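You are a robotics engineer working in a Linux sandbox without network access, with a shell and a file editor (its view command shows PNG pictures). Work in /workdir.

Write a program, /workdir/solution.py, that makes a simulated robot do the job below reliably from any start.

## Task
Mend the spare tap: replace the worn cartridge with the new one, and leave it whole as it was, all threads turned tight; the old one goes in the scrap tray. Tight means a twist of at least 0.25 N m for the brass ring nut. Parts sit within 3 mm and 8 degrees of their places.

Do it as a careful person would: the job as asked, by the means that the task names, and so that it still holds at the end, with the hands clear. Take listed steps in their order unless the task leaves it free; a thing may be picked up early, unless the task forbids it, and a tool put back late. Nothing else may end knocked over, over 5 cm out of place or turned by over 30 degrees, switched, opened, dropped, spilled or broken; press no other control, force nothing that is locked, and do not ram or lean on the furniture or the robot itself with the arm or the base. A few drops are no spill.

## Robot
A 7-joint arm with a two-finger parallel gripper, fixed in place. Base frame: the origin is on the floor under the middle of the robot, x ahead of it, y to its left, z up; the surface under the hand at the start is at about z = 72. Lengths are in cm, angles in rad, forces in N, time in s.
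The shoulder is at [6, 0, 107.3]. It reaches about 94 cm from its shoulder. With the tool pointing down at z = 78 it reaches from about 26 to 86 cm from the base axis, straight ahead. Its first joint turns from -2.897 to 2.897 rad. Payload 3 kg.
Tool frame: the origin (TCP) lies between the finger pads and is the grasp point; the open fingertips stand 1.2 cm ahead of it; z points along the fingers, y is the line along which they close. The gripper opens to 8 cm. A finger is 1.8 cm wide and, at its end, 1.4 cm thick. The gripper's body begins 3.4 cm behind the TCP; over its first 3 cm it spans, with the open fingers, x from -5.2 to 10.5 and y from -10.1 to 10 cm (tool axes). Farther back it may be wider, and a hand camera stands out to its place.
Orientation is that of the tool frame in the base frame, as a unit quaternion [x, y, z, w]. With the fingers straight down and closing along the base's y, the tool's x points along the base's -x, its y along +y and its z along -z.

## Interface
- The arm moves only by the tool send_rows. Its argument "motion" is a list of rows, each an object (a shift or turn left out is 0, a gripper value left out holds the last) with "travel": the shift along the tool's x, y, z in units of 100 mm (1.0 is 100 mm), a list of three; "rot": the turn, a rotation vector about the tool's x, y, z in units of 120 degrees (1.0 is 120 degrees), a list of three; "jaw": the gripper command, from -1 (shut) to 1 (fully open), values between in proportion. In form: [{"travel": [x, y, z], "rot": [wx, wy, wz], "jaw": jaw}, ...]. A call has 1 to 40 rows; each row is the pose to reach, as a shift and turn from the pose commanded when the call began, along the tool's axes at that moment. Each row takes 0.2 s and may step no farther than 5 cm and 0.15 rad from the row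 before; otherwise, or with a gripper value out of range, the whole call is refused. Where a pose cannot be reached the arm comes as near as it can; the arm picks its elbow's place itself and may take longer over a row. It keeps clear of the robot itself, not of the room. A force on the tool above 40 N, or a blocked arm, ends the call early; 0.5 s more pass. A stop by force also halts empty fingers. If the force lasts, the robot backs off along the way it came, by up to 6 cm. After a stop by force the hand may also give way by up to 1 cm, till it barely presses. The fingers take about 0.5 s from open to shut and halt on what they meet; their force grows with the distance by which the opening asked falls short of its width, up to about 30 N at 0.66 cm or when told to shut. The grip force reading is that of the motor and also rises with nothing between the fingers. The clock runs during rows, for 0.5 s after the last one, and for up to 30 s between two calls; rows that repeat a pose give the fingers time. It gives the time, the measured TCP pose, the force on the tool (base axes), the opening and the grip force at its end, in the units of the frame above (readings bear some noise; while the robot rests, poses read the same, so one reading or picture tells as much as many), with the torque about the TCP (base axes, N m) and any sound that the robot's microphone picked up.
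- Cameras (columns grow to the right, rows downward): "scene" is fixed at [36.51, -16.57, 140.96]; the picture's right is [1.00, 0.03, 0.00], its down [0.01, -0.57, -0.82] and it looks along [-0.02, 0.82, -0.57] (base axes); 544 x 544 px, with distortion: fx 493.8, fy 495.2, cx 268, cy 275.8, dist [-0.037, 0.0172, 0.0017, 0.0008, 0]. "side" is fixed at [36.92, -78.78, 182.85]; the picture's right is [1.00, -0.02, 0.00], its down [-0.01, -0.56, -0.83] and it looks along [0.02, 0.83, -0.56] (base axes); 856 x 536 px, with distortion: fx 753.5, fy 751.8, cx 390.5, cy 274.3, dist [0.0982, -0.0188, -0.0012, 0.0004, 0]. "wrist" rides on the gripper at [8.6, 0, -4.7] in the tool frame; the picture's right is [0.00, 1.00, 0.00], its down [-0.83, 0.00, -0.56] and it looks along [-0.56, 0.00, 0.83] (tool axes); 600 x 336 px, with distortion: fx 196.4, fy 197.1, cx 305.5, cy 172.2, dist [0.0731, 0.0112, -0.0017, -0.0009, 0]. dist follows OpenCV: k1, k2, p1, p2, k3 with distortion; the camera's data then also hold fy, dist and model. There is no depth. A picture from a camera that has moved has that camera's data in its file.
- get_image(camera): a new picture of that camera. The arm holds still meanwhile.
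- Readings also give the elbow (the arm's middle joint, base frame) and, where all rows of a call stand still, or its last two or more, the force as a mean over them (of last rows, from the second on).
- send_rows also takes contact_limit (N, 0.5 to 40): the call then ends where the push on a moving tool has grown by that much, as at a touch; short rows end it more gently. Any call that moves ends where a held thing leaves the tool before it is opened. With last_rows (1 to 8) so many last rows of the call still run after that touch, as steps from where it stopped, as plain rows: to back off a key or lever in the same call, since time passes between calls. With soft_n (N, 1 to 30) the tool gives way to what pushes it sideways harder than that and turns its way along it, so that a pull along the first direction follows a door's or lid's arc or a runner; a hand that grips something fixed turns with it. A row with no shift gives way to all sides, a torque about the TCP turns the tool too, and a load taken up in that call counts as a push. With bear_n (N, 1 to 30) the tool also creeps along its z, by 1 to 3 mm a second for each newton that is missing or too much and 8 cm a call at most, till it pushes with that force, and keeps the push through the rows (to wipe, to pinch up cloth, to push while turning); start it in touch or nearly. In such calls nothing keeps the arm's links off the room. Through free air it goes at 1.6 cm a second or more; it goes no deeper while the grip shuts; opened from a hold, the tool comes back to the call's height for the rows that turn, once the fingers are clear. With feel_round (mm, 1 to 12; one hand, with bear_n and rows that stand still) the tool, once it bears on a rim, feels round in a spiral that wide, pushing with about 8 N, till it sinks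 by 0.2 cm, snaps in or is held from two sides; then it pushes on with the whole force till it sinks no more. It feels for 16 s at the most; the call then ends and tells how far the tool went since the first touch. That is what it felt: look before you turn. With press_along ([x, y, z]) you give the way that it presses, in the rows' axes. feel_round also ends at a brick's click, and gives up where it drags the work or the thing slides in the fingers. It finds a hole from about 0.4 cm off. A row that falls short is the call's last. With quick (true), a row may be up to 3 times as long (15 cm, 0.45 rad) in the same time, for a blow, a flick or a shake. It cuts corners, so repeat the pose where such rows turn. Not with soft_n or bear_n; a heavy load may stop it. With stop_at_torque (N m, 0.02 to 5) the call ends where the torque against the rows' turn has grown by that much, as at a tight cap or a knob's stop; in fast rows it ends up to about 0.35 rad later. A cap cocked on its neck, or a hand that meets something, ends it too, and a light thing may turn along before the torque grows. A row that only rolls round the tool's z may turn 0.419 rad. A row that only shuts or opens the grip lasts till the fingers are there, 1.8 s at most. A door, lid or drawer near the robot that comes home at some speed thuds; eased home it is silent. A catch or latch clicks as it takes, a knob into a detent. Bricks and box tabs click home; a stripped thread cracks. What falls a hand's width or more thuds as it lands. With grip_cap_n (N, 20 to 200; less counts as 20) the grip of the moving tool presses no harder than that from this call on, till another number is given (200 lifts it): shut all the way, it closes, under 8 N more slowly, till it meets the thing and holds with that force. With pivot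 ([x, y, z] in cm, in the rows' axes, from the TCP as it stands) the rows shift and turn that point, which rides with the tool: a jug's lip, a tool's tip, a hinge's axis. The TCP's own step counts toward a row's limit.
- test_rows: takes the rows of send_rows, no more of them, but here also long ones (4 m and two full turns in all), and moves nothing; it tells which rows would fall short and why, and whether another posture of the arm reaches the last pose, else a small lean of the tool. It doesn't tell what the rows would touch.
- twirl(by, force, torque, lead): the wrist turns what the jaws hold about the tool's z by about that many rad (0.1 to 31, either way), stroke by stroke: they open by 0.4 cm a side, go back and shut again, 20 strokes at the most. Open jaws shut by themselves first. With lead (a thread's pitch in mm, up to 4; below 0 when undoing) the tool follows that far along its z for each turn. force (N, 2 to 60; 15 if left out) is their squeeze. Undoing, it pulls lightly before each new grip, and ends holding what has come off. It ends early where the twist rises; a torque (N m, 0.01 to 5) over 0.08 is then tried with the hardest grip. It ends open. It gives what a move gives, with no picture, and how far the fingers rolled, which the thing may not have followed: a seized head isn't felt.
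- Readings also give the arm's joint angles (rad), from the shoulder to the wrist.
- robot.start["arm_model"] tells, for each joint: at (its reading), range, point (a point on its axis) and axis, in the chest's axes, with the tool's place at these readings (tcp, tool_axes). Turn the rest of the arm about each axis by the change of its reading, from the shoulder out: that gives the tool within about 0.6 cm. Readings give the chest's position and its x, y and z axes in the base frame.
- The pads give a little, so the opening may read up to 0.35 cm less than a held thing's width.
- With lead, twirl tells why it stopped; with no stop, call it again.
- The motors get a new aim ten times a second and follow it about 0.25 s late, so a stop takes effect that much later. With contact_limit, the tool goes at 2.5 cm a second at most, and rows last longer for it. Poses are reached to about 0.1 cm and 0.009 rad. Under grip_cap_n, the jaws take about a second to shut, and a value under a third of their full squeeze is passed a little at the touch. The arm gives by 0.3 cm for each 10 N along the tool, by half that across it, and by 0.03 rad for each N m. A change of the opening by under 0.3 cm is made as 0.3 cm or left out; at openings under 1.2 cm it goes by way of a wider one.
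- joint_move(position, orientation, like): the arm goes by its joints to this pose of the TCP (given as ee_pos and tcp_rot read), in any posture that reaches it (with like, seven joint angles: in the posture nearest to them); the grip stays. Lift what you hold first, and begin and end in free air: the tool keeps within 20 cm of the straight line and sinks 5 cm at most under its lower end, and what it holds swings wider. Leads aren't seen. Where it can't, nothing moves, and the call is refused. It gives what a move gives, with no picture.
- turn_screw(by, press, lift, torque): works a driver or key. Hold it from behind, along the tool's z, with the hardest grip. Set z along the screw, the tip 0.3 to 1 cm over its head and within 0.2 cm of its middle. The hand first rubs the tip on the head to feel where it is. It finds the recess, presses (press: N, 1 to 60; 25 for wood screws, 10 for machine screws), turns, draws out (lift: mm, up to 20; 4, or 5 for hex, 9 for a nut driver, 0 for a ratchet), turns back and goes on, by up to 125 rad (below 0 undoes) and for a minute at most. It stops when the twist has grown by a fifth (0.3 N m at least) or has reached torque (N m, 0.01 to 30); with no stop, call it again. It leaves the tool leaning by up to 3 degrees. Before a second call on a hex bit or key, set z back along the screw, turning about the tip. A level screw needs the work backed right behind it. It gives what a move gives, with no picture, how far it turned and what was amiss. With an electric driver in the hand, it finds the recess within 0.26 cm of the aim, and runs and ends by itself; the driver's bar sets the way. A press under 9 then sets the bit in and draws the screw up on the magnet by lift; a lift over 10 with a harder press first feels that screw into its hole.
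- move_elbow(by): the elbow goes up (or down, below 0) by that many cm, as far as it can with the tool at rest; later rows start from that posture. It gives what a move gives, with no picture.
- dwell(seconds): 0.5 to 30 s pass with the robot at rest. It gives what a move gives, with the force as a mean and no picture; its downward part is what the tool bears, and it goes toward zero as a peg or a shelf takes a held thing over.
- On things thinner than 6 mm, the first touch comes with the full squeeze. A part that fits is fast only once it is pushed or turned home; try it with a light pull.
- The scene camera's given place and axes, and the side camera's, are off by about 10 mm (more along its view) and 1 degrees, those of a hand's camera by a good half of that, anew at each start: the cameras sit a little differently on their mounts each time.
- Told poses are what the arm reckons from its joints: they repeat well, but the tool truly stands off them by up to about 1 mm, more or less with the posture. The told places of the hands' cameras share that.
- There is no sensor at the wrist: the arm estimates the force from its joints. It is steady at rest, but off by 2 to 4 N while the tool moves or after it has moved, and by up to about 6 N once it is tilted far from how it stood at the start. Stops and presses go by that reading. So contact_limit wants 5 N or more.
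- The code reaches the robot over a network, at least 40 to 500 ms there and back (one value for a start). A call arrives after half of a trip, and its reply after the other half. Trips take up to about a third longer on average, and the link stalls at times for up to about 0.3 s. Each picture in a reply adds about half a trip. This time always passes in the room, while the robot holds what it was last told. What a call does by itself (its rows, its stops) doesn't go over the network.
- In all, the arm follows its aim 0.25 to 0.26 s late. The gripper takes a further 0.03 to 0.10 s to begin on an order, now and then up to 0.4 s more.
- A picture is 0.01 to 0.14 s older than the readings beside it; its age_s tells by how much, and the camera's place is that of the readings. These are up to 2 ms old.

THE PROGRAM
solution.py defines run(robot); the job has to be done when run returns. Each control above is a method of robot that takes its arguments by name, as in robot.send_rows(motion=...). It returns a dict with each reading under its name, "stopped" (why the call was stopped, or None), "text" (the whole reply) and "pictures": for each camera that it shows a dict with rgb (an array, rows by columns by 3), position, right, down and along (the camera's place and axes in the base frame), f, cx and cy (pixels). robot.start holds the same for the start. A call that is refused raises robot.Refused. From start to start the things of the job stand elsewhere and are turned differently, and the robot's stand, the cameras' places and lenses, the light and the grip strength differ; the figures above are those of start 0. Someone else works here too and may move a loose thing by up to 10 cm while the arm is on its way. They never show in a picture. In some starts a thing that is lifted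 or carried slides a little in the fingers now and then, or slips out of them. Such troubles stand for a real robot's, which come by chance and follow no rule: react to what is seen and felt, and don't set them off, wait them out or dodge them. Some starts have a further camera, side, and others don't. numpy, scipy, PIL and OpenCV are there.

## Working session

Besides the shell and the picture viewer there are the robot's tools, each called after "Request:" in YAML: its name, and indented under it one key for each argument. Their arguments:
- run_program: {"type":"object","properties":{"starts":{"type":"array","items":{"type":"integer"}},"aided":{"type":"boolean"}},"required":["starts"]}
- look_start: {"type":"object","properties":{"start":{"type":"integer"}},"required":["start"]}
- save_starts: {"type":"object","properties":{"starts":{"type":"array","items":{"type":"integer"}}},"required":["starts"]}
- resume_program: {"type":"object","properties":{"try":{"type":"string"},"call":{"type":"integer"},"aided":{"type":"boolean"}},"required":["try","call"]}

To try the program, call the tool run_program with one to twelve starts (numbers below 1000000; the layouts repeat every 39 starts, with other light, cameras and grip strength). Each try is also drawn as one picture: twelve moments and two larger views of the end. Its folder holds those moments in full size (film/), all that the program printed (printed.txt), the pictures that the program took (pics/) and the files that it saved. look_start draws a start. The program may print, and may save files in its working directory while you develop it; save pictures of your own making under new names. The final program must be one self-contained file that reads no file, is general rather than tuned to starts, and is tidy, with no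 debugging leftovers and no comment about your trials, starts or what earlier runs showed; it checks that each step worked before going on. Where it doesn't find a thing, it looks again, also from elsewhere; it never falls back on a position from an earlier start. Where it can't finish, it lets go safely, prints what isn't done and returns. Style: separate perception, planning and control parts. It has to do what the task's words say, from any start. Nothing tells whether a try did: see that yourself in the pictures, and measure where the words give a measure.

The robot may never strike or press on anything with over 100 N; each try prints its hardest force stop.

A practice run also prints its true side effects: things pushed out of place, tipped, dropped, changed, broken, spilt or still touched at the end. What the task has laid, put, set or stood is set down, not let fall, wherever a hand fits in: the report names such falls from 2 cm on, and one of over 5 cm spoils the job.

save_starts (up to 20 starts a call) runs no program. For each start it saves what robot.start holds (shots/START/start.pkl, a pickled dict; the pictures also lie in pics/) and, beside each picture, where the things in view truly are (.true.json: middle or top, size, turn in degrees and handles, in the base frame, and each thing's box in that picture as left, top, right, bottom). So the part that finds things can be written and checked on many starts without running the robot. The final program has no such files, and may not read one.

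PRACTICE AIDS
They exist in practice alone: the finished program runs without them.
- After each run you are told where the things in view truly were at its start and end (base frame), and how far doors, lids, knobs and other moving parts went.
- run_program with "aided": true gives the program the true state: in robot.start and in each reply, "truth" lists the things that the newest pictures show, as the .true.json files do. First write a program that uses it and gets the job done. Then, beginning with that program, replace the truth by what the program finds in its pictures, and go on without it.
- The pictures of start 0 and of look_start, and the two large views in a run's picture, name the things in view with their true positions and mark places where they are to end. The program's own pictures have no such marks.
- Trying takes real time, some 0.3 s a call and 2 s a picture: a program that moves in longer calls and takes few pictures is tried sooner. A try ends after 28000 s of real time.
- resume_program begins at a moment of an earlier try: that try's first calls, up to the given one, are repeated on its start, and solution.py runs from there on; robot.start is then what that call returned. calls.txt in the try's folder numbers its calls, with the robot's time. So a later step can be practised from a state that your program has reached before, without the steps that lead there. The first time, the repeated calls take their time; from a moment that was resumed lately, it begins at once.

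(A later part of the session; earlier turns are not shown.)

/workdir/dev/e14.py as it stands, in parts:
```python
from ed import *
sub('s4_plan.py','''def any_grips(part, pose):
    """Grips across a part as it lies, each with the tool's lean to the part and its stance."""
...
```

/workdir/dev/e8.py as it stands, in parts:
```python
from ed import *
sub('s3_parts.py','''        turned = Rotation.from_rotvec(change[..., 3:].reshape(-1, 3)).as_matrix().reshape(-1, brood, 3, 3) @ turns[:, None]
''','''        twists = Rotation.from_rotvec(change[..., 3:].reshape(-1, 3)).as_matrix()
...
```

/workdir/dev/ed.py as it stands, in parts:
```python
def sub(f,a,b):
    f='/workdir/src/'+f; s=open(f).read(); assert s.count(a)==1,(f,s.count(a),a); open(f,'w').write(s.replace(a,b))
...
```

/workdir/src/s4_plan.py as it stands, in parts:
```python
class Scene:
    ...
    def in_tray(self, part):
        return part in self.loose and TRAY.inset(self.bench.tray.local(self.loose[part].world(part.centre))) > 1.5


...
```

```bash
cd /workdir && cat src/s4*.py
```

```text
class Scene:
    """What is known: the bench, the parts on the tap and the poses of the parts that lie about."""

    def __init__(self, bench):
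        self.bench = bench
        self.stack = [WORN, NUT, DOME, LEVER]
        self.loose = {}
        self.bare = []
        self.rib_seen = False

    def home(self, part):
        return self.bench.tap @ standing(part.seat * UP, part.key or 0.0)

    def fixtures(self):
        return [self.bench.tap.world(TAP_BODY), self.bench.tap.world(SPOUT), self.bench.mat.world(LEAFLET)]

    def clouds(self, without=None):
        poses = {**{part: self.home(part) for part in self.stack}, **self.loose}
        return [pose.world(part.fine.points) for part, pose in poses.items() if part is not without]

    def neighbours(self, part):
        """The other parts that lie within a hand's reach of this one, outside the tray."""
        middle = self.loose[part].world(part.centre)
        return [other for other, pose in self.loose.items() if other is not part and not self.in_tray(other)
                and np.linalg.norm((pose.world(other.coarse.points) - middle)[:, :2], axis=1).min() < 7]

    def roofed(self, part):
        """Whether the spout or another part juts out over this one, so that it can't be lifted."""
        points = self.loose[part].world(part.coarse.points)
        others = np.vstack([self.bench.tap.world(SPOUT), *self.clouds(part)])
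        roof = KDTree(others[others[:, 2] > points[:, 2].max(), :2])
        return (roof.query(points[:, :2])[0] < 0.2).mean() > 0.08

    def in_tray(self, part):
        return part in self.loose and TRAY.inset(self.bench.tray.local(self.loose[part].world(part.centre))) > 1.5


# ----------------------------------------------------------------------------------------------
# Planning
#
# A stance is a pose of the tool as six numbers: x, y, z, the azimuth of the camera's side of the
# hand, the pitch that lifts the camera, and the roll. A grip is the tool's pose in a part's frame.
# ----------------------------------------------------------------------------------------------

SHOULDER = np.array([6.0, 0.0, 107.3])
WRIST_BACK, WRIST_ASIDE, ARM_LENGTH = 21.0, 8.8, 71.6
WRIST_ZERO, WRIST_LOW, WRIST_HIGH = 184.0, -184.0, 114.0
OPEN = 8.0
CLEARANCE = 2.5
APPROACH = 7.0
GREATEST_DROP = 1.6
TABLE_SPOTS = lattice([-2.0, -13, 9, -24, 20], [-19.5, -27.0], [0.0])
MAT_SPOTS = np.array([[-21.0, -7, 0], [-21, 2, 0], [-17, -8.5, 0]])


def tool_axes(angles):
    return Rotation.from_euler("ZYX", np.multiply(angles, [1, -1, 1]) + [0, 0, 180], degrees=True).as_matrix()


def frame_of(stance):
    return Pose(stance[:3], tool_axes(stance[3:]))


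def stance_of(pose, wrist=(WRIST_LOW + WRIST_HIGH) / 2):
    """The stance for a pose, wound so that the wrist's last joint comes nearest to `wrist`."""
    azimuth, pitch, roll = Rotation.from_matrix(pose.R).as_euler("ZYX", degrees=True)
    near = azimuth_of(pose.p - SHOULDER) + WRIST_ZERO - wrist
    return np.r_[pose.p, near + wrap(azimuth - near), -pitch, wrap(roll - 180)]


def downward(point, azimuth):
    return stance_of(Pose(point, tool_axes([azimuth, 0, 0])))


def overhead(bearing):
    """A stance high over the table, at this bearing from the shoulder."""
    return downward(SHOULDER + 55 * heading(bearing) + 3 * UP, bearing + WRIST_ZERO)


def backed(stance, by):
    """The stance drawn back along the tool."""
    return stance - np.r_[by * frame_of(stance).R[:, 2], 0, 0, 0]


def raised(stance, by):
    return stance + np.r_[by * UP, 0, 0, 0]


def spaced(stances, shift, angle, most=None):
    """Stances evenly along a way, from end to end, at most this far apart or at `most` so many."""
    change = np.abs(np.diff(stances, axis=0))
    steps = np.maximum(np.linalg.norm(change[:, :3], axis=1) / shift, change[:, 3:].sum(1) / angle)
    marks = np.r_[0, np.cumsum(steps + 1e-6)]
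    even = np.linspace(0, marks[-1], min(int(np.ceil(marks[-1])) + 1, most or np.inf))
    return np.column_stack([np.interp(even, marks, column) for column in np.transpose(stances)])


def wrist_angle(stance):
    return azimuth_of(stance[:3] - SHOULDER) + WRIST_ZERO - stance[3]


def overstretch(stance):
    """How much longer the arm would have to be for this stance."""
    along = frame_of(stance).R[:, 2]
    to_shoulder = SHOULDER - stance[:3] + WRIST_BACK * along
    aside = to_shoulder - (to_shoulder @ along) * along
    return np.linalg.norm(to_shoulder - WRIST_ASIDE * unit(aside)) - ARM_LENGTH


def reachable(stance, spare=0.5):
    return overstretch(stance) < -spare and WRIST_LOW < wrist_angle(stance) < WRIST_HIGH


def approachable(stance, spare):
    """Whether the arm gets along the tool's axis to a stance with this much length to spare."""
    return reachable(stance, spare) and reachable(backed(stance, APPROACH), spare)


def drawn_in(stance):
    """The stance, brought towards the robot as far as needed to reach it."""
    for _ in range(3):
        stance = stance - np.r_[max(overstretch(stance), 0) * heading(azimuth_of(stance[:3] - SHOULDER)), 0, 0, 0]
    return stance


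class Relief:
    """The heights of everything on the table: `tight` as they are, `wide` with room all round.

    `gaps` tells how far it is from each place to the nearest thing that stands there.
    """

    CELL, HALF = 0.25, 60.0

    def __init__(self, scene, without=None):
        self.frame = scene.bench.mat
        steps = span(self.HALF, self.CELL)
        heights = scene.bench.ground(self.frame.world(lattice(steps, steps, [0.0]))).reshape(len(steps), -1)
        points = np.vstack(scene.fixtures() + scene.clouds(without))
        np.maximum.at(heights, self.cells(points), points[:, 2])
        self.tight, self.wide = (cv2.dilate(heights, disc(size)) for size in (5, 15))
        self.gaps = self.CELL * cv2.distanceTransform((heights < MAT_Z + 0.5).astype(np.uint8), cv2.DIST_L2, 5)

    def cells(self, points):
        local = np.clip(self.frame.local(points)[..., :2], -self.HALF, self.HALF)
        index = np.rint((local + self.HALF) / self.CELL).astype(int)
        return index[..., 0], index[..., 1]

    def rise(self, stances, body, heights):
        """How far the tool must rise from each stance for the body to be clear of the heights."""
        stances = np.atleast_2d(stances)
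        points = body @ tool_axes(stances[:, 3:]).transpose(0, 2, 1) + stances[:, None, :3]
        return (heights[self.cells(points)] - points[..., 2]).max(1)

    def route(self, start, goal, opening, load):
        """Stances that lead from `start` to over `goal`, clear of everything; a load is kept low.

        The hand stands upright for any larger turn, which keeps the wrist from its limits.
        """
        body, level = hand(opening), max(start[2], goal[2])
        if load:
            body, level = np.vstack([body, load.points]), min(start[2], goal[2])
        corners = [start, goal]
        if abs(goal[3] - start[3]) > 30:
            corners[1:1] = [np.r_[stance[:4], 0, 0] for stance in corners]
        way = spaced(corners, 1.0, 4.0)
        way[:, 2] = level
        way = np.vstack([way, goal])
        for _ in range(2):
            way = np.array([drawn_in(stance) for stance in way])
            way[:, 2] += np.maximum(self.rise(way, body, self.wide) + CLEARANCE, 0)
        way[:-1, 2] = maximum_filter1d(way[:-1, 2], 3)
        return way


@dataclass(eq=False)
class Load:
    """A part and how the fingers take it: the grip, its width there and the opening to come in with."""

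    part: Part
    grip: Pose
    width: float
    opening: float = OPEN

    @property
    def points(self):
        return self.grip.local(self.part.coarse.points)


def from_above(part, hold, side=0):
    return Load(part, hold.grip(tool_axes([side, 0, 0])), hold.width)


def opening_for(width):
    return min(width + 3.1, OPEN)


def with_room(load, pose, relief):
    """The load with an opening that lets the hand come along its own axis and close on it, or None."""
    stance, points = stance_of(pose @ load.grip), load.grip.local(load.part.fine.points)
    backs = np.linspace(0, APPROACH, 5)
    if gap_to_hand(points, load.width + 0.7) < 0.05:
        return None
    for opening in (opening_for(load.width), load.width + 1.4):
        if (relief.rise([backed(stance, by) for by in backs], hand(opening, load.width), relief.tight).max() <= 0
                and min(gap_to_hand(points + by * UP, opening) for by in backs) > 0.25):
            return replace(load, opening=opening)
    return None


def fitting_load(part, scene):
    """The best way to take a part that stands upright for fitting, or None if there is none."""
    pose = scene.loose[part]
    if pose.tilt > 5 or scene.roofed(part):
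        return None
    options = []
    for side in part.sides:
        load = from_above(part, part.hold, side)
        pick, fit = stance_of(pose @ load.grip), fitting_stance(part, load.grip, scene)
        if reachable(pick) and abs(wrist_angle(fit)) < 125:
            turned = 0 if part.keyed else abs(wrap(side))
            options.append((abs(wrist_angle(pick)) + abs(wrist_angle(fit)) + 2 * turned, side, load))
    relief = Relief(scene, part)
    return next(filter(None, (with_room(load, pose, relief) for *_, load in sorted(options))), None)


def fitting_stance(part, grip, scene):
    """Where the tool stands when the part, held in this grip, is home."""
    home = scene.home(part)
    if not part.keyed:
        home = standing(home.p, scene.bench.tap.yaw - 90 - grip.yaw)
    return stance_of(home @ grip)


def parking_spots(part, scene, near):
    """Bare places with room for the part, the handiest first: near, off the mat and not by the table's edge."""
    def cost(spot):
        depth = scene.bench.mat.local(spot)[1]
        return np.linalg.norm((spot - near)[:2]) + 15 * (depth > -12) + 30 * (depth < -22)

    others = np.vstack(scene.clouds(part) + scene.fixtures()[:2])
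    return sorted((spot for spot in scene.bare if reachable(downward(spot + 4 * UP, 0), 2.0)
                   and np.linalg.norm((others - spot)[:, :2], axis=1).min() > part.radius + 3.5), key=cost)


def tray_spots(scene):
    return list(scene.bench.tray.world([[0, 0, 0], [0, -1, 0], [1, -1, 0], [0, -2, 0]]))


@dataclass
class Landing:
    """Where to let a part go: the stance, the part's pose there and how far it is off the ground."""

    stance: np.ndarray
    pose: Pose
    drop: float


def landings(load, pitch, azimuths, spots, scene, relief):
    """Ways to set down a held part with the tool at this pitch, in the order of the spots."""
    points, body = load.points, hand(opening_for(load.width), load.width)
    for spot, azimuth in product(spots, azimuths):
        axes = tool_axes([azimuth, pitch, 0])
        point = spot - axes @ load.grip.local(load.part.centre)
        stance = stance_of(Pose(at_height(point, scene.bench.ground(spot) - (points @ axes[2]).min()), axes))
        on_the_level = relief.rise(stance, points, relief.tight)[0] < 0.05
        drop = max(relief.rise(stance, body, relief.tight)[0] + 0.1, 0)
        stance = raised(stance, drop)
        if on_the_level and drop < GREATEST_DROP and approachable(stance, 1 + abs(pitch) / 20):
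            yield Landing(stance, frame_of(stance) @ load.grip.inverse(), drop)


def any_grips(part, pose, sides):
    """Ways to take a part as it lies, from these sides of it, each with its stance."""
    all_axes = tool_axes(lattice(sides, np.arange(-180, 180, 7.5), [0]))
    for hold, axes in product(part.other_holds, all_axes):
        grip = hold.grip(axes)
        tool = pose @ grip
        if tool.R[2, 2] < -0.35 and abs(tool.R[2, 1]) < 0.45 and approachable(stance := stance_of(tool), 0.2):
            yield Load(part, grip, hold.width), stance


def tilt_cost(part, before, after):
    """How good it is to leave a part at this tilt; None if it would be no use."""
    if after <= part.steady:
        return 60 * after / part.steady
    if before > 115 and 75 <= after <= 92:
        return 200 + abs(after - 85)
    return 400 + abs(after - before) if abs(after - before) < 16 else None


def leads_on(before, after):
    """Whether a move brings a part nearer to standing: to a new place or turn at the least.

    On its side, the part must point where the wrist can go to stand it up.
    """
    anew = np.linalg.norm(after.p - before.p) > 5 or before.R[:, 2] @ after.R[:, 2] < 0.85
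    handy = after.tilt > 120 or -140 < wrist_angle(downward(after.p, azimuth_of(after.R[:, 2]))) < 80
    return after.tilt < 60 or (anew and handy)


def shifts(part, scene, spots, upright, sides):
    """Ways to move a part to one of the spots, the best first, as (load, landings).

    If it is to be `upright`, the hand pitches between taking it and setting it down. One that
    lies on its head gets only as far as its side in one go.
    """
    if scene.roofed(part):
        return
    pose, relief = scene.loose[part], Relief(scene, part)
    pitches = np.arange(-30, 86, 7.5)
    ups = tool_axes(lattice([0], pitches, [0]))[:, 2]
    options = []
    for load, pick in any_grips(part, pose, sides):
        effort = 0.5 * abs(pick[4]) + 3 * abs(pick[5]) + 0.05 * abs(wrist_angle(pick))
        effort += np.sum((load.grip.p - part.centre) ** 2) + 3 * max(overstretch(pick) + 6, 0)
        heights, tilts = load.points @ ups.T, np.degrees(np.arccos(np.clip(ups @ load.grip.R[2], -1, 1)))
        for pitch, tilt, top_heavy in zip(pitches, tilts, heights.mean(0) - heights.min(0)):
            cost = tilt_cost(part, pose.tilt, tilt) if upright else 3 * min(tilt, abs(tilt - 90))
            if cost is not None:
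                cost += effort + 10 * top_heavy + 0.3 * abs(pitch) + 2 * max(pitch - 60, 0)
                options.append((cost, load, pitch))
    roomy = {}
    for _, load, pitch in sorted(options, key=lambda option: option[0]):
        if load not in roomy:
            roomy[load] = with_room(load, pose, relief)
        if roomy[load]:
            turns = [15, 180, -15, 45] if pitch > 10 else [-90, -45, -135, 180, 0, 45]
            found = landings(load, pitch, scene.bench.mat.yaw + np.array(turns), spots, scene, relief)
            found = list(islice((each for each in found if leads_on(pose, each.pose) or not upright), 15))
            if found:
                yield roomy[load], sorted(found, key=lambda landing: round(landing.drop, 1))[:4]


def pushes(points, bench, relief):
    """Level shifts that take these points into the open and within reach, the best first."""
    def gaps(push):
        return relief.gaps[relief.cells(points + push)]

    def worth(push):
        strain = overstretch(downward(points.mean(0) + push + 2 * UP, 0))
        return min(gaps(push).min(), 5) + min(gaps(push).mean(), 7) - max(strain + 6, 0)

    def free(push):
        narrowest = min(gaps(share * push).min() for share in np.linspace(0.1, 1, 10))
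        return (narrowest >= min(gaps(0).min() - 0.3, 0.5) and bench.within(points + push, 5).all()
                and bench.ground(points + push).mean() < bench.ground(points).mean() + 0.05)

    options = (length * heading(azimuth) for length in (3, 6, 9) for azimuth in range(0, 360, 15))
    return sorted(filter(free, options), key=worth, reverse=True)


def nudges(part, scene):
    """Ways to push a part that can't be gripped with the shut fingers, as the first and last stance."""
    pose, relief, body = scene.loose[part], Relief(scene, part), hand(0)
    points, middle = pose.world(part.coarse.points), pose.world(part.centre)
    backs = np.linspace(0, APPROACH, 5)
    for push in pushes(points, scene.bench, relief):
        way = unit(push)
        in_line = points[np.abs((points - middle) @ np.cross(UP, way)) < 1.5]
        rear = at_height(middle - ((middle - in_line) @ way).max() * way, points[:, 2].min() + 1.5)
        for pitch, lead, side in product((0, 20, -20, 40), (1.7, 2.4, 3.3), (0, 180, 90, -90, 45, -45, 135, -135)):
            first = stance_of(Pose(rear - lead * way, tool_axes([azimuth_of(way) + side, pitch, 0])))
            along = first + np.outer(np.linspace(0, 1, 8), np.r_[push + 0.5 * way, 0, 0, 0])
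            lift = relief.rise([*along, *(backed(first, by) for by in backs)], body, relief.tight).max() + 0.2
            first, last = raised(first, lift), raised(along[-1], lift)
            if (lift < 1.4 and first[2] < in_line[:, 2].max() + 0.4 and approachable(first, 0.7) and reachable(last)
                    and min(gap_to_hand(frame_of(first).local(points) + by * UP, 0) for by in backs) > 0.3):
                yield first, last
                break
```

```bash
cd /workdir && cat src/s5*.py
```

```text
# ----------------------------------------------------------------------------------------------
# Control
# ----------------------------------------------------------------------------------------------

FREE_PACE, CARRY_PACE, TOUCH_PACE = 3.5, 1.8, 0.4
THREAD, THREAD_LEAD = 1080.0, 0.2
TORQUE_SOUGHT, TORQUE_ENOUGH = 0.55, 0.42  # N m; both leave room for noise over the 0.25 asked for
SURVEY = ((2, -8, 32, -90), (0, -8, 22, -90), (-3, 0, 28, 0), (0, 0, 27, -90), (0, 0, 27, 180))
ATTEMPTS = 22


class Lost(Exception):
    """A part is no longer where it was thought to be."""

    def __init__(self, near, not_on_tap=False):
        super().__init__("a part went astray")
        self.near, self.not_on_tap = near, not_on_tap


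class Arm:
    """The robot's controls and its latest readings."""

    def __init__(self, robot):
        self.robot, self.load, self.sounds = robot, None, []
        self.note(robot.start)

    def note(self, reply):
        self.pose = Pose(np.array(reply["ee_pos"], float), Rotation.from_quat(reply["tcp_rot"]).as_matrix())
        swing, self.wrist = np.degrees(reply["joint angles"])[[2, 6]]
        self.elbow_aside = abs(swing) > 70
        self.stance = stance_of(self.pose, self.wrist)
        self.opening, self.force = reply["gripper_width"], np.array(reply["ft_force"], float)
        self.twist = reply["wrist_torque"][2]
        self.sounds += [line for line in reply.get("text", "").splitlines() if line.startswith("heard")]
        if self.load and self.opening < 0.3:
            self.load = None
            raise Lost(self.pose.p)
        return reply

    def heard(self, sound):
        return any(sound in line for line in self.sounds)

    def send(self, rows, **options):
        return self.note(self.robot.send_rows(motion=rows, **options))

    def row(self, stance):
        step = self.pose.inverse() @ frame_of(stance)
        turned = Rotation.from_matrix(step.R).as_rotvec(degrees=True)
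        return {"travel": (step.p / 10).tolist(), "rot": (turned / 120).tolist()}

    def can_follow(self, stances):
        rows = [self.row(each) for each in spaced([self.stance, *stances], 3.0, 12.0, most=40)[1:]]
        try:
            return "fall short" not in self.robot.test_rows(motion=rows)["text"]
        except self.robot.Refused:
            return False

    def follow(self, stances, pace, **options):
        """Goes through the stances at `pace` cm a row; tells whether it was not stopped on the way."""
        steps = spaced([self.stance, *stances], pace, 7.0)[1:]
        for batch in np.array_split(steps, 1 + len(steps) // 39):
            if self.send([self.row(each) for each in [*batch, batch[-1]]], **options)["stopped"]:
                return False
            if np.linalg.norm(self.pose.p - batch[-1][:3]) > 1.5:
                return False
        return True

    def feel(self, stance, limit=6, pace=TOUCH_PACE):
        """Goes gently towards a stance; tells whether it got there without meeting anything."""
        return self.follow([stance], pace, contact_limit=limit)

    def straighten(self):
        """Brings the elbow back over the line from the shoulder to the tool, which stays where it is."""
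        posture = np.radians([azimuth_of(self.pose.p - SHOULDER), 0, 0, 115, 0, 65, self.wrist])
        self.note(self.robot.joint_move(position=self.pose.p.tolist(), like=posture.tolist(),
                                        orientation=Rotation.from_matrix(self.pose.R).as_quat().tolist()))

    def jaws(self, opening):
        self.send([{"jaw": opening / 4 - 1}] * 3)

    def close_on(self, *loads):
        """Shuts the fingers; tells whether they hold one of these, going by its width, or else opens them."""
        before = self.opening
        self.jaws(0)
        self.load = next((load for load in loads if -0.4 < self.opening - load.width < 0.35), None)
        if self.load is None:
            self.jaws(min(before, OPEN))
        return self.load is not None

    def let_go(self, opening):
        """Takes the push off the tool, then opens."""
        self.load = None
        if self.force[2] > 8:
            self.follow([raised(self.stance, 0.02 * self.force[2])], TOUCH_PACE)
        self.jaws(opening)

    def roll(self, angle, lead, step, **options):
        """Turns the downward tool about the vertical, following a thread of this lead; tells how far it turned."""
        before = self.stance[3]
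        angles = np.linspace(0, angle, int(np.ceil(abs(angle) / step - 1e-6)) + 1)[1:] if abs(angle) > 0.1 else [0.0]
        self.send([{"travel": [0, 0, -lead * each / 3600], "rot": [0, 0, -each / 120]} for each in angles], **options)
        return self.stance[3] - before

    def twirl(self, angle):
        """Screws the nut down with a light grip, till it resists; tells how far the fingers turned."""
        reply = self.note(self.robot.twirl(by=float(np.radians(angle)), force=15, lead=10 * THREAD_LEAD))
        return abs(np.degrees(float(reply.get("fingers rolled", np.radians(angle)))))

    def picture(self, camera="wrist"):
        return self.robot.get_image(camera=camera)["pictures"][camera]


class Scout:
    """Takes the hand's camera round and keeps the scene up to date."""

    def __init__(self, arm):
        self.arm, self.mount, self.wood, self.scene = arm, np.zeros(6), None, None
        self.found_unmoved = None

    def travel(self, goal):
        """Goes round everything to over `goal`; an elbow that has swung aside is first put right, high up."""
        arm = self.arm
        if arm.elbow_aside and not arm.load:
            self.cross(overhead(azimuth_of(arm.pose.p - SHOULDER)))
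            arm.straighten()
        self.cross(goal)

    def cross(self, goal):
        """Follows a route to over `goal`; held up on the way, it tries again from higher up."""
        arm, relief = self.arm, Relief(self.scene)
        pace = CARRY_PACE if arm.load else FREE_PACE
        for _ in range(3):
            if arm.follow(relief.route(arm.stance, goal, arm.opening, arm.load), pace):
                return
            goal = raised(goal, 3)
            arm.follow([drawn_in(raised(arm.stance, 3))], CARRY_PACE)
            if arm.elbow_aside:
                arm.straighten()
        raise Trouble("the arm was held up on its way")

    def view(self):
        return View(self.arm.picture(), self.mount, map(self.arm.pose.world, fingers(self.arm.opening)))

    def view_from(self, point, azimuth):
        self.travel(downward(point, azimuth))
        return self.view()

    def graded(self, views, part):
        """The views, made ready for finding this part."""
        scene = self.scene
        fixtures = [cloud[::7] for cloud in scene.fixtures()] + [scene.bench.tap.world(TAP_TOP)]
        for view in views:
            grade_colours(view, self.wood, scene.bench, fixtures, scene.clouds(part))
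        return views

    def find_mat(self):
        """Rough poses of the mat: from where the hand is, and then from a look all round."""
        arm = self.arm
        views = [View(arm.picture("scene")), self.view()]
        yield search_mat(views, arm.pose.p)
        for bearing in (25, 55, 85):
            stance = overhead(bearing)
            arm.follow([raised(arm.stance, max(stance[2] - arm.stance[2], 0)), stance], FREE_PACE)
            views.append(self.view())
        yield search_mat(views, overhead(55)[:3])

    def survey(self):
        """Measures the bench and the camera's mount, and finds the new cartridge."""
        for mat in self.find_mat():
            views = mat and self.measure_bench(mat)
            if views:
                break
        else:
            raise Trouble("the tap was not found")
        bench = self.scene.bench
        self.wood = wood_colour(views[0], bench.mat)
        self.scene.bare = [spot for spot in bench.mat.world(TABLE_SPOTS) if is_bare(views, self.wood, spot)]
        self.scene.bare += list(bench.mat.world(MAT_SPOTS))
        place = bench.mat.world([-16, 0, 0])
        sighting = find_part(NEW, self.graded(views, NEW), bench, place, 13)
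        if sighting.credible and find_rib(views, sighting.pose.p) is not None:
            self.record(NEW, sighting.pose, views)
        elif not (self.locate(NEW, sighting.pose.p if sighting.credible else place)
                  or self.locate(NEW, place, far=True)):
            raise Trouble("the new cartridge was not found")

    def measure_bench(self, mat):
        """Looks at the mat from several sides; gives the views if they show it and the block."""
        def set_up(mat, block):
            self.scene = Scene(Bench(mat, block, mat @ standing(TRAY_ON_MAT, 0)))

        set_up(mat, mat.shifted(MAT.height * UP))
        views = []
        for *point, azimuth in SURVEY:
            tap = self.scene.bench.tap
            views.append(self.view_from(tap.world(point), tap.yaw + azimuth))
            if len(views) == 1:
                mat, mat_fit = search_slab(views[0], MAT, mat, views[0].green, 8, 10)
                block, block_fit = search_slab(views[0], BLOCK, mat.shifted(MAT.height * UP), 1 - views[0].green, 8, 14)
                if min(mat_fit, block_fit) < 0.25:
                    return None
                set_up(mat, block)
        fitted = fit_slabs(views, [MAT, BLOCK], [mat, block], self.mount, True)
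        if fitted is None:
            return None
        set_up(*fitted[0])
        self.mount = fitted[1]
        return views

    def measure_tap(self):
        """Finds the tap anew, for it slides on the mat while it is worked on."""
        bench = self.scene.bench
        for point, reach, twist in (([0, 0, 23], 1.6, 20), ([0, -8, 27], 11, 20), ([0, -6, 30], 5, 70)):
            view = self.view_from(bench.tap.world(point), bench.tap.yaw - 90)
            block, fit = search_slab(view, BLOCK, bench.block, 1 - view.green, reach, twist)
            fitted = fit > 0.25 and fit_slabs([view], [BLOCK], [block], self.mount, False)
            if fitted:
                bench.block = fitted[0][0]
                return
        raise Trouble("the tap could not be measured")

    def measure_tray(self):
        bench = self.scene.bench
        for point in ([-5, -3, 25], [-5, -8, 32]):
            view = self.view_from(bench.tray.world(point), bench.mat.yaw - 90)
            tray, fit = search_slab(view, TRAY, bench.tray, view.red, 11, 20)
            if fit > 0.3:
                bench.tray = tray
                return
        raise Trouble("the scrap tray was not found")

    def record(self, part, pose, views):
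        """Notes where a part lies; the new cartridge's turn counts as known only once its rib was seen."""
        self.scene.loose[part] = pose
        if part is NEW:
            rib = find_rib(views, pose.p) if pose.tilt < 5 else None
            if rib is None and pose.tilt < 5:
                rib = find_rib(views + self.views_round(pose.p, aside=13), pose.p)
            self.scene.rib_seen = rib is not None
            if self.scene.rib_seen:
                self.scene.loose[part] = standing(pose.p, rib)

    def views_round(self, point, aside=0):
        """Views of a place from three sides; with the hand `aside`, from farther out and between those."""
        tap = self.scene.bench.tap.p
        point = at_height(point, tap[2] + (22.5 if np.linalg.norm((point - tap)[:2]) < 22 else 17))
        azimuths = azimuth_of(point - SHOULDER) + WRIST_ZERO - np.array([84, -36, -156])
        return [self.view_from(point + aside * heading(azimuth + 95), azimuth)
                for azimuth in azimuths[::1 if self.arm.wrist > -36 else -1]]

    def look_round(self, part, point):
        """Looks at a place from three sides; gives the views and what they show of the part."""
        views = self.graded(self.views_round(point), part)
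        return views, find_part(part, views, self.scene.bench, point, 12)

    def locate(self, part, near, far=False):
        """Searches the table for a part around a point, or `far` and wide; tells whether it was found."""
        before = self.scene.loose.pop(part, None)
        places = self.scene.bench.mat.world(lattice(span(36, 18), [-27, -10, 7], [0.0]))
        distances = np.linalg.norm((places - near)[:, :2], axis=1)
        for point in places[np.argsort(distances)] if far else [near]:
            views, sighting = self.look_round(part, point)
            middle = sighting.pose.world(part.centre)
            if sighting.credible and np.linalg.norm((middle - point)[:2]) > 5:
                views, sighting = self.look_round(part, middle)
            if sighting.credible and self.scene.bench.within(sighting.pose.p):
                self.record(part, sighting.pose, views)
                if before and np.linalg.norm(before.p - sighting.pose.p) < 0.5:
                    self.found_unmoved = self.scene.loose[part]
                return True
        return False

    def confirm(self, part):
        """Checks from where the hand is that a part lies as thought, unless a single view can't be trusted to."""
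        pose = self.scene.loose[part]
        if blends_in(part, pose) or pose is self.found_unmoved:
            return
        sighting = find_again(part, self.graded([self.view()], part)[0], self.scene.bench, pose)
        moved = np.linalg.norm(sighting.pose.p - pose.p) > (1.1 if part is LEVER else 0.8)
        turned = pose.tilt < 5 and abs(wrap(sighting.pose.yaw - pose.yaw)) > 3.5
        if moved or turned or not sighting.credible:
            raise Lost(pose.world(part.centre))
```

```bash
cd /workdir && cat src/s6*.py
```

```text
class Job:
    """The steps of the repair."""

    def __init__(self, robot):
        self.arm = Arm(robot)
        self.scout = Scout(self.arm)
        self.engaged = THREAD

    @property
    def scene(self):
        return self.scout.scene

    def see_through(self, step, part):
        """Repeats a step till it tells that it is done, finding the part again whenever it gets lost."""
        for _ in range(ATTEMPTS):
            try:
                if step(part):
                    return
            except Lost as lost:
                self.recover(part, lost)
        raise Trouble(f"the {part.name} would not go where it should")

    def recover(self, part, lost):
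        """Looks for a part; one that isn't seen nearby is first taken to have fallen back onto the tap."""
        self.withdraw()
        if part in self.scene.stack:
            self.scene.stack.remove(part)
        if self.scout.locate(part, lost.near):
            return
        if not lost.not_on_tap:
            self.scene.stack.append(part)
        elif not self.scout.locate(part, lost.near, far=True):
            raise Trouble(f"the {part.name} could not be found")

    def withdraw(self):
        self.arm.follow([backed(self.arm.stance, 3), drawn_in(backed(self.arm.stance, APPROACH))], CARRY_PACE)
        if self.arm.opening < OPEN - 0.3:
            self.arm.jaws(OPEN)

    def ready(self, part):
        """The way to take a part for fitting, if it stands ready for that."""
        if part in self.scene.loose and (part is not NEW or self.scene.rib_seen):
            return fitting_load(part, self.scene)
        return None

    def set_aside(self, part):
        """Gets a part off the tap and upright where it can be taken for fitting."""
        if part in self.scene.stack:
            self.take_off(part)
            self.put_down(parking_spots(part, self.scene, self.arm.pose.p))
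        elif not self.ready(part):
            self.stand_up(part)
        return self.ready(part) is not None

    def scrap(self, part):
        """Tells whether a part lies in the tray, or else takes it there; from the tap it goes round the spout."""
        self.scout.measure_tray()
        if self.scene.in_tray(part):
            return True
        if part in self.scene.stack:
            self.take_off(part)
            self.scout.travel(np.r_[self.scene.bench.tap.world([3, -10.5, 7]), self.arm.stance[3:]])
            self.put_down(tray_spots(self.scene))
        elif not self.carry(part, tray_spots(self.scene), upright=False):
            self.stand_up(part)
        return False

    def install(self, part):
        """Puts a part on the tap and makes it fast; one that won't go is set aside and measured anew."""
        arm, load = self.arm, self.ready(part)
        if load is None:
            self.set_aside(part)
            return False
        self.scout.measure_tap()
        self.pick(load)
        if not self.insert(part, fitting_stance(part, load.grip, self.scene)):
            self.pull_free()
            self.put_down(parking_spots(part, self.scene, arm.pose.p))
            raise Lost(self.scene.loose[part].p)
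        self.scene.stack.append(part)
        fast = self.screw_down() if part is NUT else self.press_home(part)
        self.withdraw()
        return fast

    def take_off(self, part):
        """Takes a part off the tap; one that has fallen back onto it may be perched above its seat."""
        arm, scene = self.arm, self.scene
        self.scout.measure_tap()
        loads = [from_above(part, hold) for hold in (part.hold, *part.other_holds) if hold.x == 0]
        stance = fitting_stance(part, loads[0].grip, scene)
        if part is NUT:
            stance[3] += wrist_angle(stance) - 95
        self.scout.travel(stance)
        for perch in (0, 1.3, 2.6, 0):
            arm.feel(raised(stance, perch), limit=8, pace=0.8)
            if arm.close_on(*loads):
                break
        else:
            raise Lost(stance[:3], not_on_tap=True)
        if part is NUT:
            self.unscrew()
        self.pull_free()
        scene.stack.remove(part)

    def pull_free(self):
        """Lifts the held part a little and checks that it rises without the tap coming along."""
        arm, low = self.arm, self.arm.stance
        for _ in range(3):
            arm.follow([raised(low, 0.9)], 0.3)
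            if arm.force[2] < -8:
                break
            if arm.stance[2] > low[2] + 0.6:
                return
        arm.feel(low)
        arm.let_go(OPEN)
        raise Lost(low[:3])

    def on_thread(self):
        """Whether the held nut withstands a light pull; if not, it stays lifted."""
        arm, low = self.arm, self.arm.stance
        if arm.feel(raised(low, 0.8), pace=0.1) or arm.stance[2] > low[2] + 0.4:
            return False
        arm.follow([low], TOUCH_PACE)
        return True

    def unscrew(self):
        """Turns the held nut back, stroke by stroke, till a light pull lifts it.

        At the thread's start it may bind; then the stroke ends, lest the tap turn along, and a short
        turn the other way eases it.
        """
        arm, load = self.arm, self.arm.load
        for _ in range(12):
            if self.engaged < -40 and not self.on_thread():
                return
            if arm.wrist < 0:
                arm.let_go(6.5)
                arm.roll(arm.wrist - 109, 0, 22)
                if not arm.close_on(load):
                    raise Lost(arm.pose.p)
            guard = {"stop_at_torque": 0.3} if self.engaged < 150 else {}
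            stroke = min(arm.wrist + 200, 290)
            turned = arm.roll(stroke, THREAD_LEAD, 15, **guard)
            if turned < stroke - 60:
                turned += arm.roll(-30, THREAD_LEAD, 15)
            self.engaged -= turned
        arm.let_go(OPEN)
        raise Trouble("the ring nut would not come off")

    def pick(self, load):
        """Takes up a loose part, looking again on the way down in case it has been moved."""
        arm, part = self.arm, load.part
        stance = stance_of(self.scene.loose[part] @ load.grip)
        self.scout.travel(backed(stance, APPROACH))
        if load.opening < OPEN:
            arm.jaws(load.opening)
        just_clear = 2.0 - load.grip.local(part.fine.points)[:, 2].min()
        for back in (APPROACH, min(just_clear, APPROACH - 1.5)):
            arm.follow([backed(stance, back)], CARRY_PACE)
            self.scout.confirm(part)
        arm.feel(stance, limit=8, pace=0.6)
        if np.linalg.norm(arm.pose.p - stance[:3]) > 0.5 or not arm.close_on(load):
            raise Lost(arm.pose.p)
        del self.scene.loose[part]

    def stand_up(self, part):
        """Brings a loose part nearer to upright at a bare spot; if it is hemmed in, room is made first.

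        Half hidden, it may have been seen wrongly, so in the end its pose doesn't bar the way to its neighbours.
        """
        middle, neighbours = self.scene.loose[part].world(part.centre), self.scene.neighbours(part)
        if self.carry(part, parking_spots(part, self.scene, middle), upright=True):
            return
        if self.clear_away(neighbours, middle):
            raise Lost(middle)
        push = self.nudge(part)
        if not push.any():
            del self.scene.loose[part]
            self.clear_away(neighbours, middle)
        raise Lost(middle + push)

    def carry(self, part, spots, upright):
        """Takes a part to one of the spots by the best way that the arm can follow; tells whether there was one."""
        arm, scene = self.arm, self.scene
        relief, left_behind = Relief(scene), Relief(scene, part)
        ways = (islice(shifts(part, scene, spots, upright, range(0, 360, step)), 20) for step in (15, 4))
        for load, options in chain.from_iterable(ways):
            pick = stance_of(scene.loose[part] @ load.grip)
            there = [*relief.route(arm.stance, backed(pick, APPROACH), OPEN, None), pick]
            for landing in options if arm.can_follow(there) else []:
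                if arm.can_follow([*there, *left_behind.route(pick, landing.stance, load.width, load), landing.stance]):
                    self.pick(load)
                    self.land(landing)
                    return True
        return False

    def clear_away(self, parts, place):
        """Carries one of these parts well away from a place; tells whether any was tried."""
        for part in parts:
            spots = [spot for spot in parking_spots(part, self.scene, place) if np.linalg.norm(spot - place) > 16]
            try:
                if self.carry(part, spots, upright=True):
                    return True
            except Lost as lost:
                self.recover(part, lost)
                return True
        return False

    def nudge(self, part):
        """Pushes a part towards open ground with the shut fingers, if there is a way; gives the push."""
        arm, scene = self.arm, self.scene
        for first, last in nudges(part, scene):
            above = backed(first, APPROACH)
            if arm.can_follow([*Relief(scene).route(arm.stance, above, OPEN, None), first, last]):
                self.scout.travel(above)
                arm.jaws(0)
                arm.follow([above], CARRY_PACE)
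                if arm.feel(first, limit=8, pace=0.6):
                    arm.feel(last, limit=10)
                return (last - first)[:3]
        return np.zeros(3)

    def put_down(self, spots):
        """Sets the held part down at the first of the spots that will do, without tilting it."""
        arm, scene = self.arm, self.scene
        azimuths = scene.bench.mat.yaw + np.array([0, 180, -90, -45])
        azimuths = azimuths[np.argsort(np.abs(wrap(azimuths - arm.stance[3])))]
        options = list(landings(arm.load, stance_of(arm.load.grip)[4], azimuths, spots, scene, Relief(scene)))
        if not options:
            raise Trouble(f"there is no room to put the {arm.load.part.name} down")
        self.land(min(options, key=lambda landing: landing.drop))

    def land(self, landing):
        """Lowers the held part till it touches, lets it go and sees how it has come to rest."""
        arm, load = self.arm, self.arm.load
        self.scout.travel(landing.stance)
        arm.feel(raised(landing.stance, -1.2 if landing.drop < 0.1 else 0))
        arm.let_go(opening_for(load.width))
        if landing.pose.tilt > 2 or landing.drop > 0.3 or load.part is NEW:
            raise Lost(landing.pose.world(load.part.centre))
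        self.scene.loose[load.part] = standing(landing.pose.p, landing.pose.yaw)
        self.withdraw()
        self.scout.confirm(load.part)

    def insert(self, part, home):
        """Lowers the held part onto the tap, feeling for the way in; tells whether it went down.

        A nut that has slid in the fingers seems to stop short, so there a light pull decides.
        """
        arm = self.arm
        rest = raised(home, THREAD_LEAD * THREAD / 360) if part is NUT else home
        self.scout.travel(rest)
        arm.sounds.clear()
        arm.feel(raised(rest, -0.6))
        if arm.stance[2] < rest[2] + 0.4 or (part is NUT and self.on_thread()):
            return True
        arm.send([{}] * 3, bear_n=8, feel_round=4)
        return arm.stance[2] < rest[2] + (0.4 if part is NUT else 0.8)

    def press_home(self, part):
        """Pushes a part onto its seat and lets go; the dome and the lever must be heard to snap in."""
        arm = self.arm
        arm.send([{}] * 10, bear_n=16, soft_n=3)
        if part is not NEW and not arm.heard("snap"):
            arm.send([{}] * 10, bear_n=30, soft_n=3)
        arm.let_go(opening_for(arm.load.width))
        return part is NEW or arm.heard("snap")

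    def screw_down(self):
        """Runs the nut down most of its thread, then tightens it; tells whether both worked."""
        arm, load = self.arm, from_above(NUT, NUT.hold)
        arm.let_go(OPEN)
        self.scout.measure_tap()
        stance = fitting_stance(NUT, load.grip, self.scene)
        self.scout.travel(stance)
        arm.feel(raised(stance, THREAD_LEAD * THREAD / 360), limit=8, pace=0.8)
        self.engaged = 0.0
        for _ in range(3):
            self.engaged += arm.twirl(THREAD - 60 - self.engaged)
            if self.engaged > THREAD - 180:
                return self.tighten(load)
        return False

    def tighten(self, load):
        """Turns the nut on in small steps, watching the torque against its reading at rest."""
        arm = self.arm
        for _ in range(3):
            at_rest = [arm.twist]
            arm.roll(arm.wrist + 80, 0, 22)
            at_rest.append(arm.twist)
            if not arm.close_on(load):
                return False
            zero, peak = np.mean([*at_rest, arm.twist]), 0.0
            for _ in range(80):
                before = arm.twist
                self.engaged = min(self.engaged - arm.roll(-2, THREAD_LEAD, 2), THREAD)
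                peak = max(peak, (before + arm.twist) / 2 - zero)
                if peak >= TORQUE_SOUGHT:
                    break
            arm.let_go(OPEN)
            if peak >= TORQUE_ENOUGH:
                return True
        return False

    def stand_clear(self):
        """Sets down whatever is still held and lifts the hand away from the work."""
        arm = self.arm
        if arm.load:
            try:
                self.put_down(parking_spots(arm.load.part, self.scene, arm.pose.p))
            except (Trouble, Lost):
                if arm.load:
                    arm.feel(raised(arm.stance, TABLE_Z - arm.stance[2]))
        arm.let_go(OPEN)
        if self.scene:
            self.withdraw()
            self.scout.travel(downward(self.scene.bench.tap.world([0, -14, 32]), self.scene.bench.tap.yaw - 90))


def run(robot):
    job = Job(robot)
    steps = [(f"take off the {part.name}", job.set_aside, part) for part in (LEVER, DOME, NUT)]
    steps += [("put the worn cartridge in the scrap tray", job.scrap, WORN)]
    steps += [(f"fit the {part.name}", job.install, part) for part in (NEW, NUT, DOME, LEVER)]
    try:
        job.scout.survey()
        while steps:
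            job.see_through(*steps[0][1:])
            print("Done:", steps.pop(0)[0])
    except Exception as trouble:
        print(f"Stopped: {trouble}. Not done:", "; ".join(step[0] for step in steps))
    try:
        job.stand_clear()
    except (Trouble, Lost, robot.Refused) as trouble:
        print(f"The hand could not be taken clear: {trouble}")
```

```bash
cd /workdir && cp -r src src_bak_066 && cd dev && cat ed.py && python - <<'E'
from ed import *
sub('s3_parts.py', '''        self.loose = {}
        self.bare = []
''', '''        self.loose = {}
        self.laid = {}
        self.bare = []
''')
sub('s4_plan.py', '''    def in_tray(self, part):''', '''    def in_tray(self, part):''') if False else None
E
grep -n "class Scene" ../src/*.py; cat drop.py; cat drop2.py; cat resume.py; cat resume.cfg; cat proxy.py
```

```text
def sub(f,a,b):
    f='/workdir/src/'+f; s=open(f).read(); assert s.count(a)==1,(f,s.count(a),a); open(f,'w').write(s.replace(a,b))
def cut(f,a,b,new):
    f='/workdir/src/'+f; s=open(f).read(); i=s.index(a); j=s.index(b,i) if b else len(s); open(f,'w').write(s[:i]+new+s[j:])
../src/s4_plan.py:3:class Scene:


# ---- development: deliberate drops ----
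DROP_RATE, DROP_MAX = 0.3, 3
_ga = Proxy.__getattr__
def _getattr(s, name):
    call = _ga(s, name)
    if name != 'send_rows': return call
    if 'dice' not in s.__dict__: s.dice = np.random.default_rng(int(abs(s.start['ee_pos'][0] * 1e4) + np.sum(s.start['pictures']['wrist']['rgb'][::50, ::50], dtype=int))); s.drops = 0
    def wrapped(**kw):
        rows = kw['motion']
        if s.job.arm.load and len(rows) > 12 and len(kw) == 1 and abs(rows[-1]['travel'][0]) + abs(rows[-1]['travel'][1]) > 0.3 and s.drops < DROP_MAX and s.dice.random() < DROP_RATE:
            k = int(s.dice.integers(1, len(rows))); s.drops += 1
            log('      !!!! DROP', s.job.arm.load.part.name, 'row', k, 'of', len(rows))
            call(motion=rows[:k] + [dict(rows[k], jaw=min(s.job.arm.opening + 1.0, 8) / 4 - 1)] + [rows[k]] * 4)
            return call(motion=[{'jaw': -1}] * 3)
        return call(**kw)
    return wrapped
Proxy.__getattr__ = _getattr


# ---- development: deliberate drops near the tap ----
DROP_RATE, DROP_MAX = 0.45, 3
_ga = Proxy.__getattr__
def _getattr(s, name):
    call = _ga(s, name)
    if name != 'send_rows': return call
    if 'dice' not in s.__dict__: s.dice = np.random.default_rng(int(abs(s.start['ee_pos'][0] * 1e4) + np.sum(s.start['pictures']['wrist']['rgb'][::50, ::50], dtype=int))); s.drops = 0
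    def wrapped(**kw):
        rows = kw['motion']; arm = s.job.arm
        if arm.load and len(rows) > 10 and len(kw) == 1 and 'travel' in rows[-1] and abs(rows[-1]['travel'][0]) + abs(rows[-1]['travel'][1]) > 0.3 and s.drops < DROP_MAX:
            at = s.job.scene.bench.tap.local(arm.pose.world([np.array(r['travel']) * 10 for r in rows])); d = np.linalg.norm(at[:, :2], axis=1)
            ks = np.flatnonzero((d > 0.8) & (d < 7))
            if len(ks) and s.dice.random() < DROP_RATE:
                k = int(s.dice.choice(ks)); s.drops += 1
                log('      !!!! DROP', arm.load.part.name, 'at', at[k])
                call(motion=rows[:k] + [dict(rows[k], jaw=min(arm.opening + 1.0, 8) / 4 - 1)] + [rows[min(k + 1, len(rows) - 1)]] * 4)
                return call(motion=[{'jaw': -1}] * 3)
        return call(**kw)
    return wrapped
Proxy.__getattr__ = _getattr


# ---- development: begin in the middle of a job ----
def _run(robot):
    job = Job(robot); cfg = eval(open('/workdir/dev/resume.cfg').read())
    if cfg.get('open'): job.arm.jaws(OPEN); job.withdraw()
    job.scout.scene = None
    mat = standing(np.r_[cfg['tap'], 72] + 2 * heading(-45), -45)
    views = job.scout.measure_bench(mat); sc = job.scene
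    job.scout.wood = wood_colour(views[0], sc.bench.mat)
    sc.bare = list(sc.bench.mat.world(TABLE_SPOTS)) + list(sc.bench.mat.world(MAT_SPOTS))
    sc.stack = cfg['stack']; job.engaged = cfg.get('engaged', THREAD)
    for part, (u, v, z, yaw) in cfg['loose'].items(): sc.loose[part] = standing(sc.bench.tap.world([u, v, z]), yaw)
    sc.rib_seen = True
    for part, uv in cfg.get('locate', {}).items(): job.scout.locate(part, sc.bench.tap.world([*uv, 0]))
    for name, part in cfg['steps']:
        job.see_through(getattr(job, name), part); print('Done', name, part.name)
    job.stand_clear()
dict(tap=[47.5,67.5], stack=[WORN], loose={LEVER:(0,-19.5,-1,-45),DOME:(-11,-19.5,-1,-45),NEW:(-12,-0.6,0,154)}, locate={NUT:(3,-10)}, steps=[('set_aside',NUT),('set_aside',LEVER)])


# ---- development recorder ----
import pickle, traceback, time as _time, builtins, sys
np.set_printoptions(precision=2, suppress=True, linewidth=200)
_log = open('log.txt', 'w')
def log(*a): builtins.print(*a, file=_log, flush=True)
NAMES = {LEVER: 'chrome lever', DOME: 'chrome dome', NUT: 'brass ring nut', WORN: 'worn cartridge', NEW: 'new cartridge'}
MID = {LEVER: [4.05, 0, 2.15], DOME: [0, 0, 1.3], NUT: [0, 0, .95], WORN: [0.1, 0, 3.45], NEW: [0.1, 0, 3.45]}
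class Proxy:
    def __init__(s, robot):
        s.robot, s.start, s.Refused, s.truth, s.n, s.k, s.job = robot, robot.start, robot.Refused, {}, 0, 0, None
        s.last = robot.start; s.see(robot.start)
    def see(s, rep):
        t = rep.get('truth') or []
        for th in (t['things'] if isinstance(t, dict) else t): s.truth['floor' if 'top' in th else th['name']] = th
    def __getattr__(s, name):
        def call(**kw):
            who = '<'.join([f.name for f in traceback.extract_stack()[::-1] if f.name not in ('call', 'send', 'follow', 'picture', 'view', '<listcomp>', 'wrapped', 'view_from', 'cross', 'views_round')][:3])
            s.k += 1; rep = getattr(s.robot, name)(**kw); s.see(rep)
            if name == 'get_image':
                pc = rep['pictures'][kw['camera']]; f = 'p%03d_%s' % (s.n, who.split('<')[0]); s.n += 1
                open(f + '.png', 'wb').write(cv2.imencode('.png', pc['rgb'][..., ::-1])[1].tobytes())
                a = s.job.arm
                pickle.dump({'pic': {k: v for k, v in pc.items() if k != 'rgb'}, 'ee': a.pose.p, 'R': a.pose.R, 'w': a.opening, 'truth': dict(s.truth)}, open(f + '.pkl', 'wb'))
                log('%3d     pic' % s.k, f)
            elif name == 'test_rows': log('%3d     test' % s.k, rep['text'].split('(')[0][:24], rep['text'].partition('(')[2][:50])
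            else:
                P = Pose(np.array(rep['ee_pos'], float), Rotation.from_quat(rep['tcp_rot']).as_matrix()); q7 = np.degrees(rep['joint angles'][6]); st = stance_of(P, q7)
                sc = s.job.scene; loc = sc.bench.tap.local(P.p) + [0, 0, 73] if sc else P.p
                extra = [t for t in rep['text'].split('\n')[7:] if not t.startswith(('joint', 'elbow', 'chest', 'stopped', 'mean', 'grasp_f', 'stops so far'))]
                h = ''; ld = s.job.arm.load
                if ld and NAMES[ld.part] in s.truth and 'truth' in rep:
                    t = s.truth[NAMES[ld.part]]; h = 'off%s tilt %d' % (P.local(t['centre']) - ld.grip.local(MID[ld.part]), t['tilt'])
                log('%3d t%.0f %-28s n%d %s %s q3 %.0f q7 %.0f F%s w %.2f' % (s.k, rep['time_s'], who, len(kw.get('motion', [])), loc, np.round(st[3:]).astype(int), np.degrees(rep['joint angles'][2]), q7, np.round(rep['ft_force']).astype(int), rep['gripper_width']), h, 'Tz %.2f' % rep['wrist_torque'][2] if 'tighten' in who or 'unscrew' in who else '', (rep.get('stopped') or '')[:60], extra or '')
            return rep
        return call
def _trace(cls, name, show):
    inner = getattr(cls, name)
    def wrapped(self, *a, **k):
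        t0 = _time.process_time()
        try: out = inner(self, *a, **k)
        except Lost as e: log('      ##', name, 'LOST', e.near); raise
        log('      ##', name, show(self, out, *a), '%.1fs' % (_time.process_time() - t0)); return out
    setattr(cls, name, wrapped)
def _part(sc, part):
    P = sc.loose.get(part); t = PX.truth.get(NAMES[part])
    if P is None: return part.name + ' not loose'
    s = '%s at %s yaw %.0f tilt %.0f' % (part.name, sc.bench.tap.local(P.p), P.yaw, P.tilt)
    if t and AIDED: s += ' | err %s yaw %.0f tilt %d' % (P.world(MID[part]) - t['centre'], wrap(P.yaw - t['yaw'] + (90 if part in (NEW, WORN) else 0)) * part.keyed, t['tilt'])
    return s
def _tap(sc):
    t = PX.truth.get('spare tap'); T = sc.bench.tap; s = 'tap %s yaw %.1f' % (T.p, T.yaw)
    if t and AIDED: s += ' | err %s %.1f' % ((T.p - t['centre'] + 5.25 * heading(t['yaw']))[:2], wrap(T.yaw - t['yaw']))
    return s
_trace(Scout, 'confirm', lambda s, o, part: _part(s.scene, part))
_trace(Scout, 'locate', lambda s, o, part, *a: _part(s.scene, part) + ' rib %s' % s.scene.rib_seen)
_trace(Scout, 'look_round', lambda s, o, part, *a: 'support %.1f tilt %.0f' % (o[1].support, o[1].pose.tilt))
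_trace(Scout, 'measure_tap', lambda s, o: _tap(s.scene))
_trace(Scout, 'survey', lambda s, o: '%s mount %s bare %d; %s rib %s' % (_tap(s.scene), s.mount, len(s.scene.bare), _part(s.scene, NEW), s.scene.rib_seen))
for _n in ('set_aside', 'scrap', 'install'): _trace(Job, _n, lambda s, o, part: '======== %s %s' % (part.name, o))
_fa = find_again
def find_again(*a):
    o = _fa(*a); log('      ## find_again support %.1f moved %s' % (o.support, o.pose.p - a[3].p)); return o
_init = Job.__init__
def _job(self, robot): robot.job = self; _init(self, robot)
Job.__init__ = _job
_run = run
def run(robot):
    global PX, AIDED
    PX = Proxy(robot); AIDED = bool(PX.truth)
    try: _run(PX)
    except Exception: log(traceback.format_exc()); raise
    finally:
        for k in list(NAMES.values()) + ['spare tap']: log(PX.truth.get(k))
_st = Job.see_through
def _see_through(self, *a):
    try: return _st(self, *a)
    except Trouble: raise
    except Exception: log(traceback.format_exc()); raise
Job.see_through = _see_through
_trace(Job, 'clear_away', lambda s, o, parts, at: '%s %s LOST?' % ([p.name for p in parts], o))Traceback (most recent call last):
  File "<stdin>", line 2, in <module>
  File "/workdir/dev/ed.py", line 2, in sub
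    f='/workdir/src/'+f; s=open(f).read(); assert s.count(a)==1,(f,s.count(a),a); open(f,'w').write(s.replace(a,b))
                                                  ^^^^^^^^^^^^^
AssertionError: ('/workdir/src/s3_parts.py', 0, '        self.loose = {}\n        self.bare = []\n')
```

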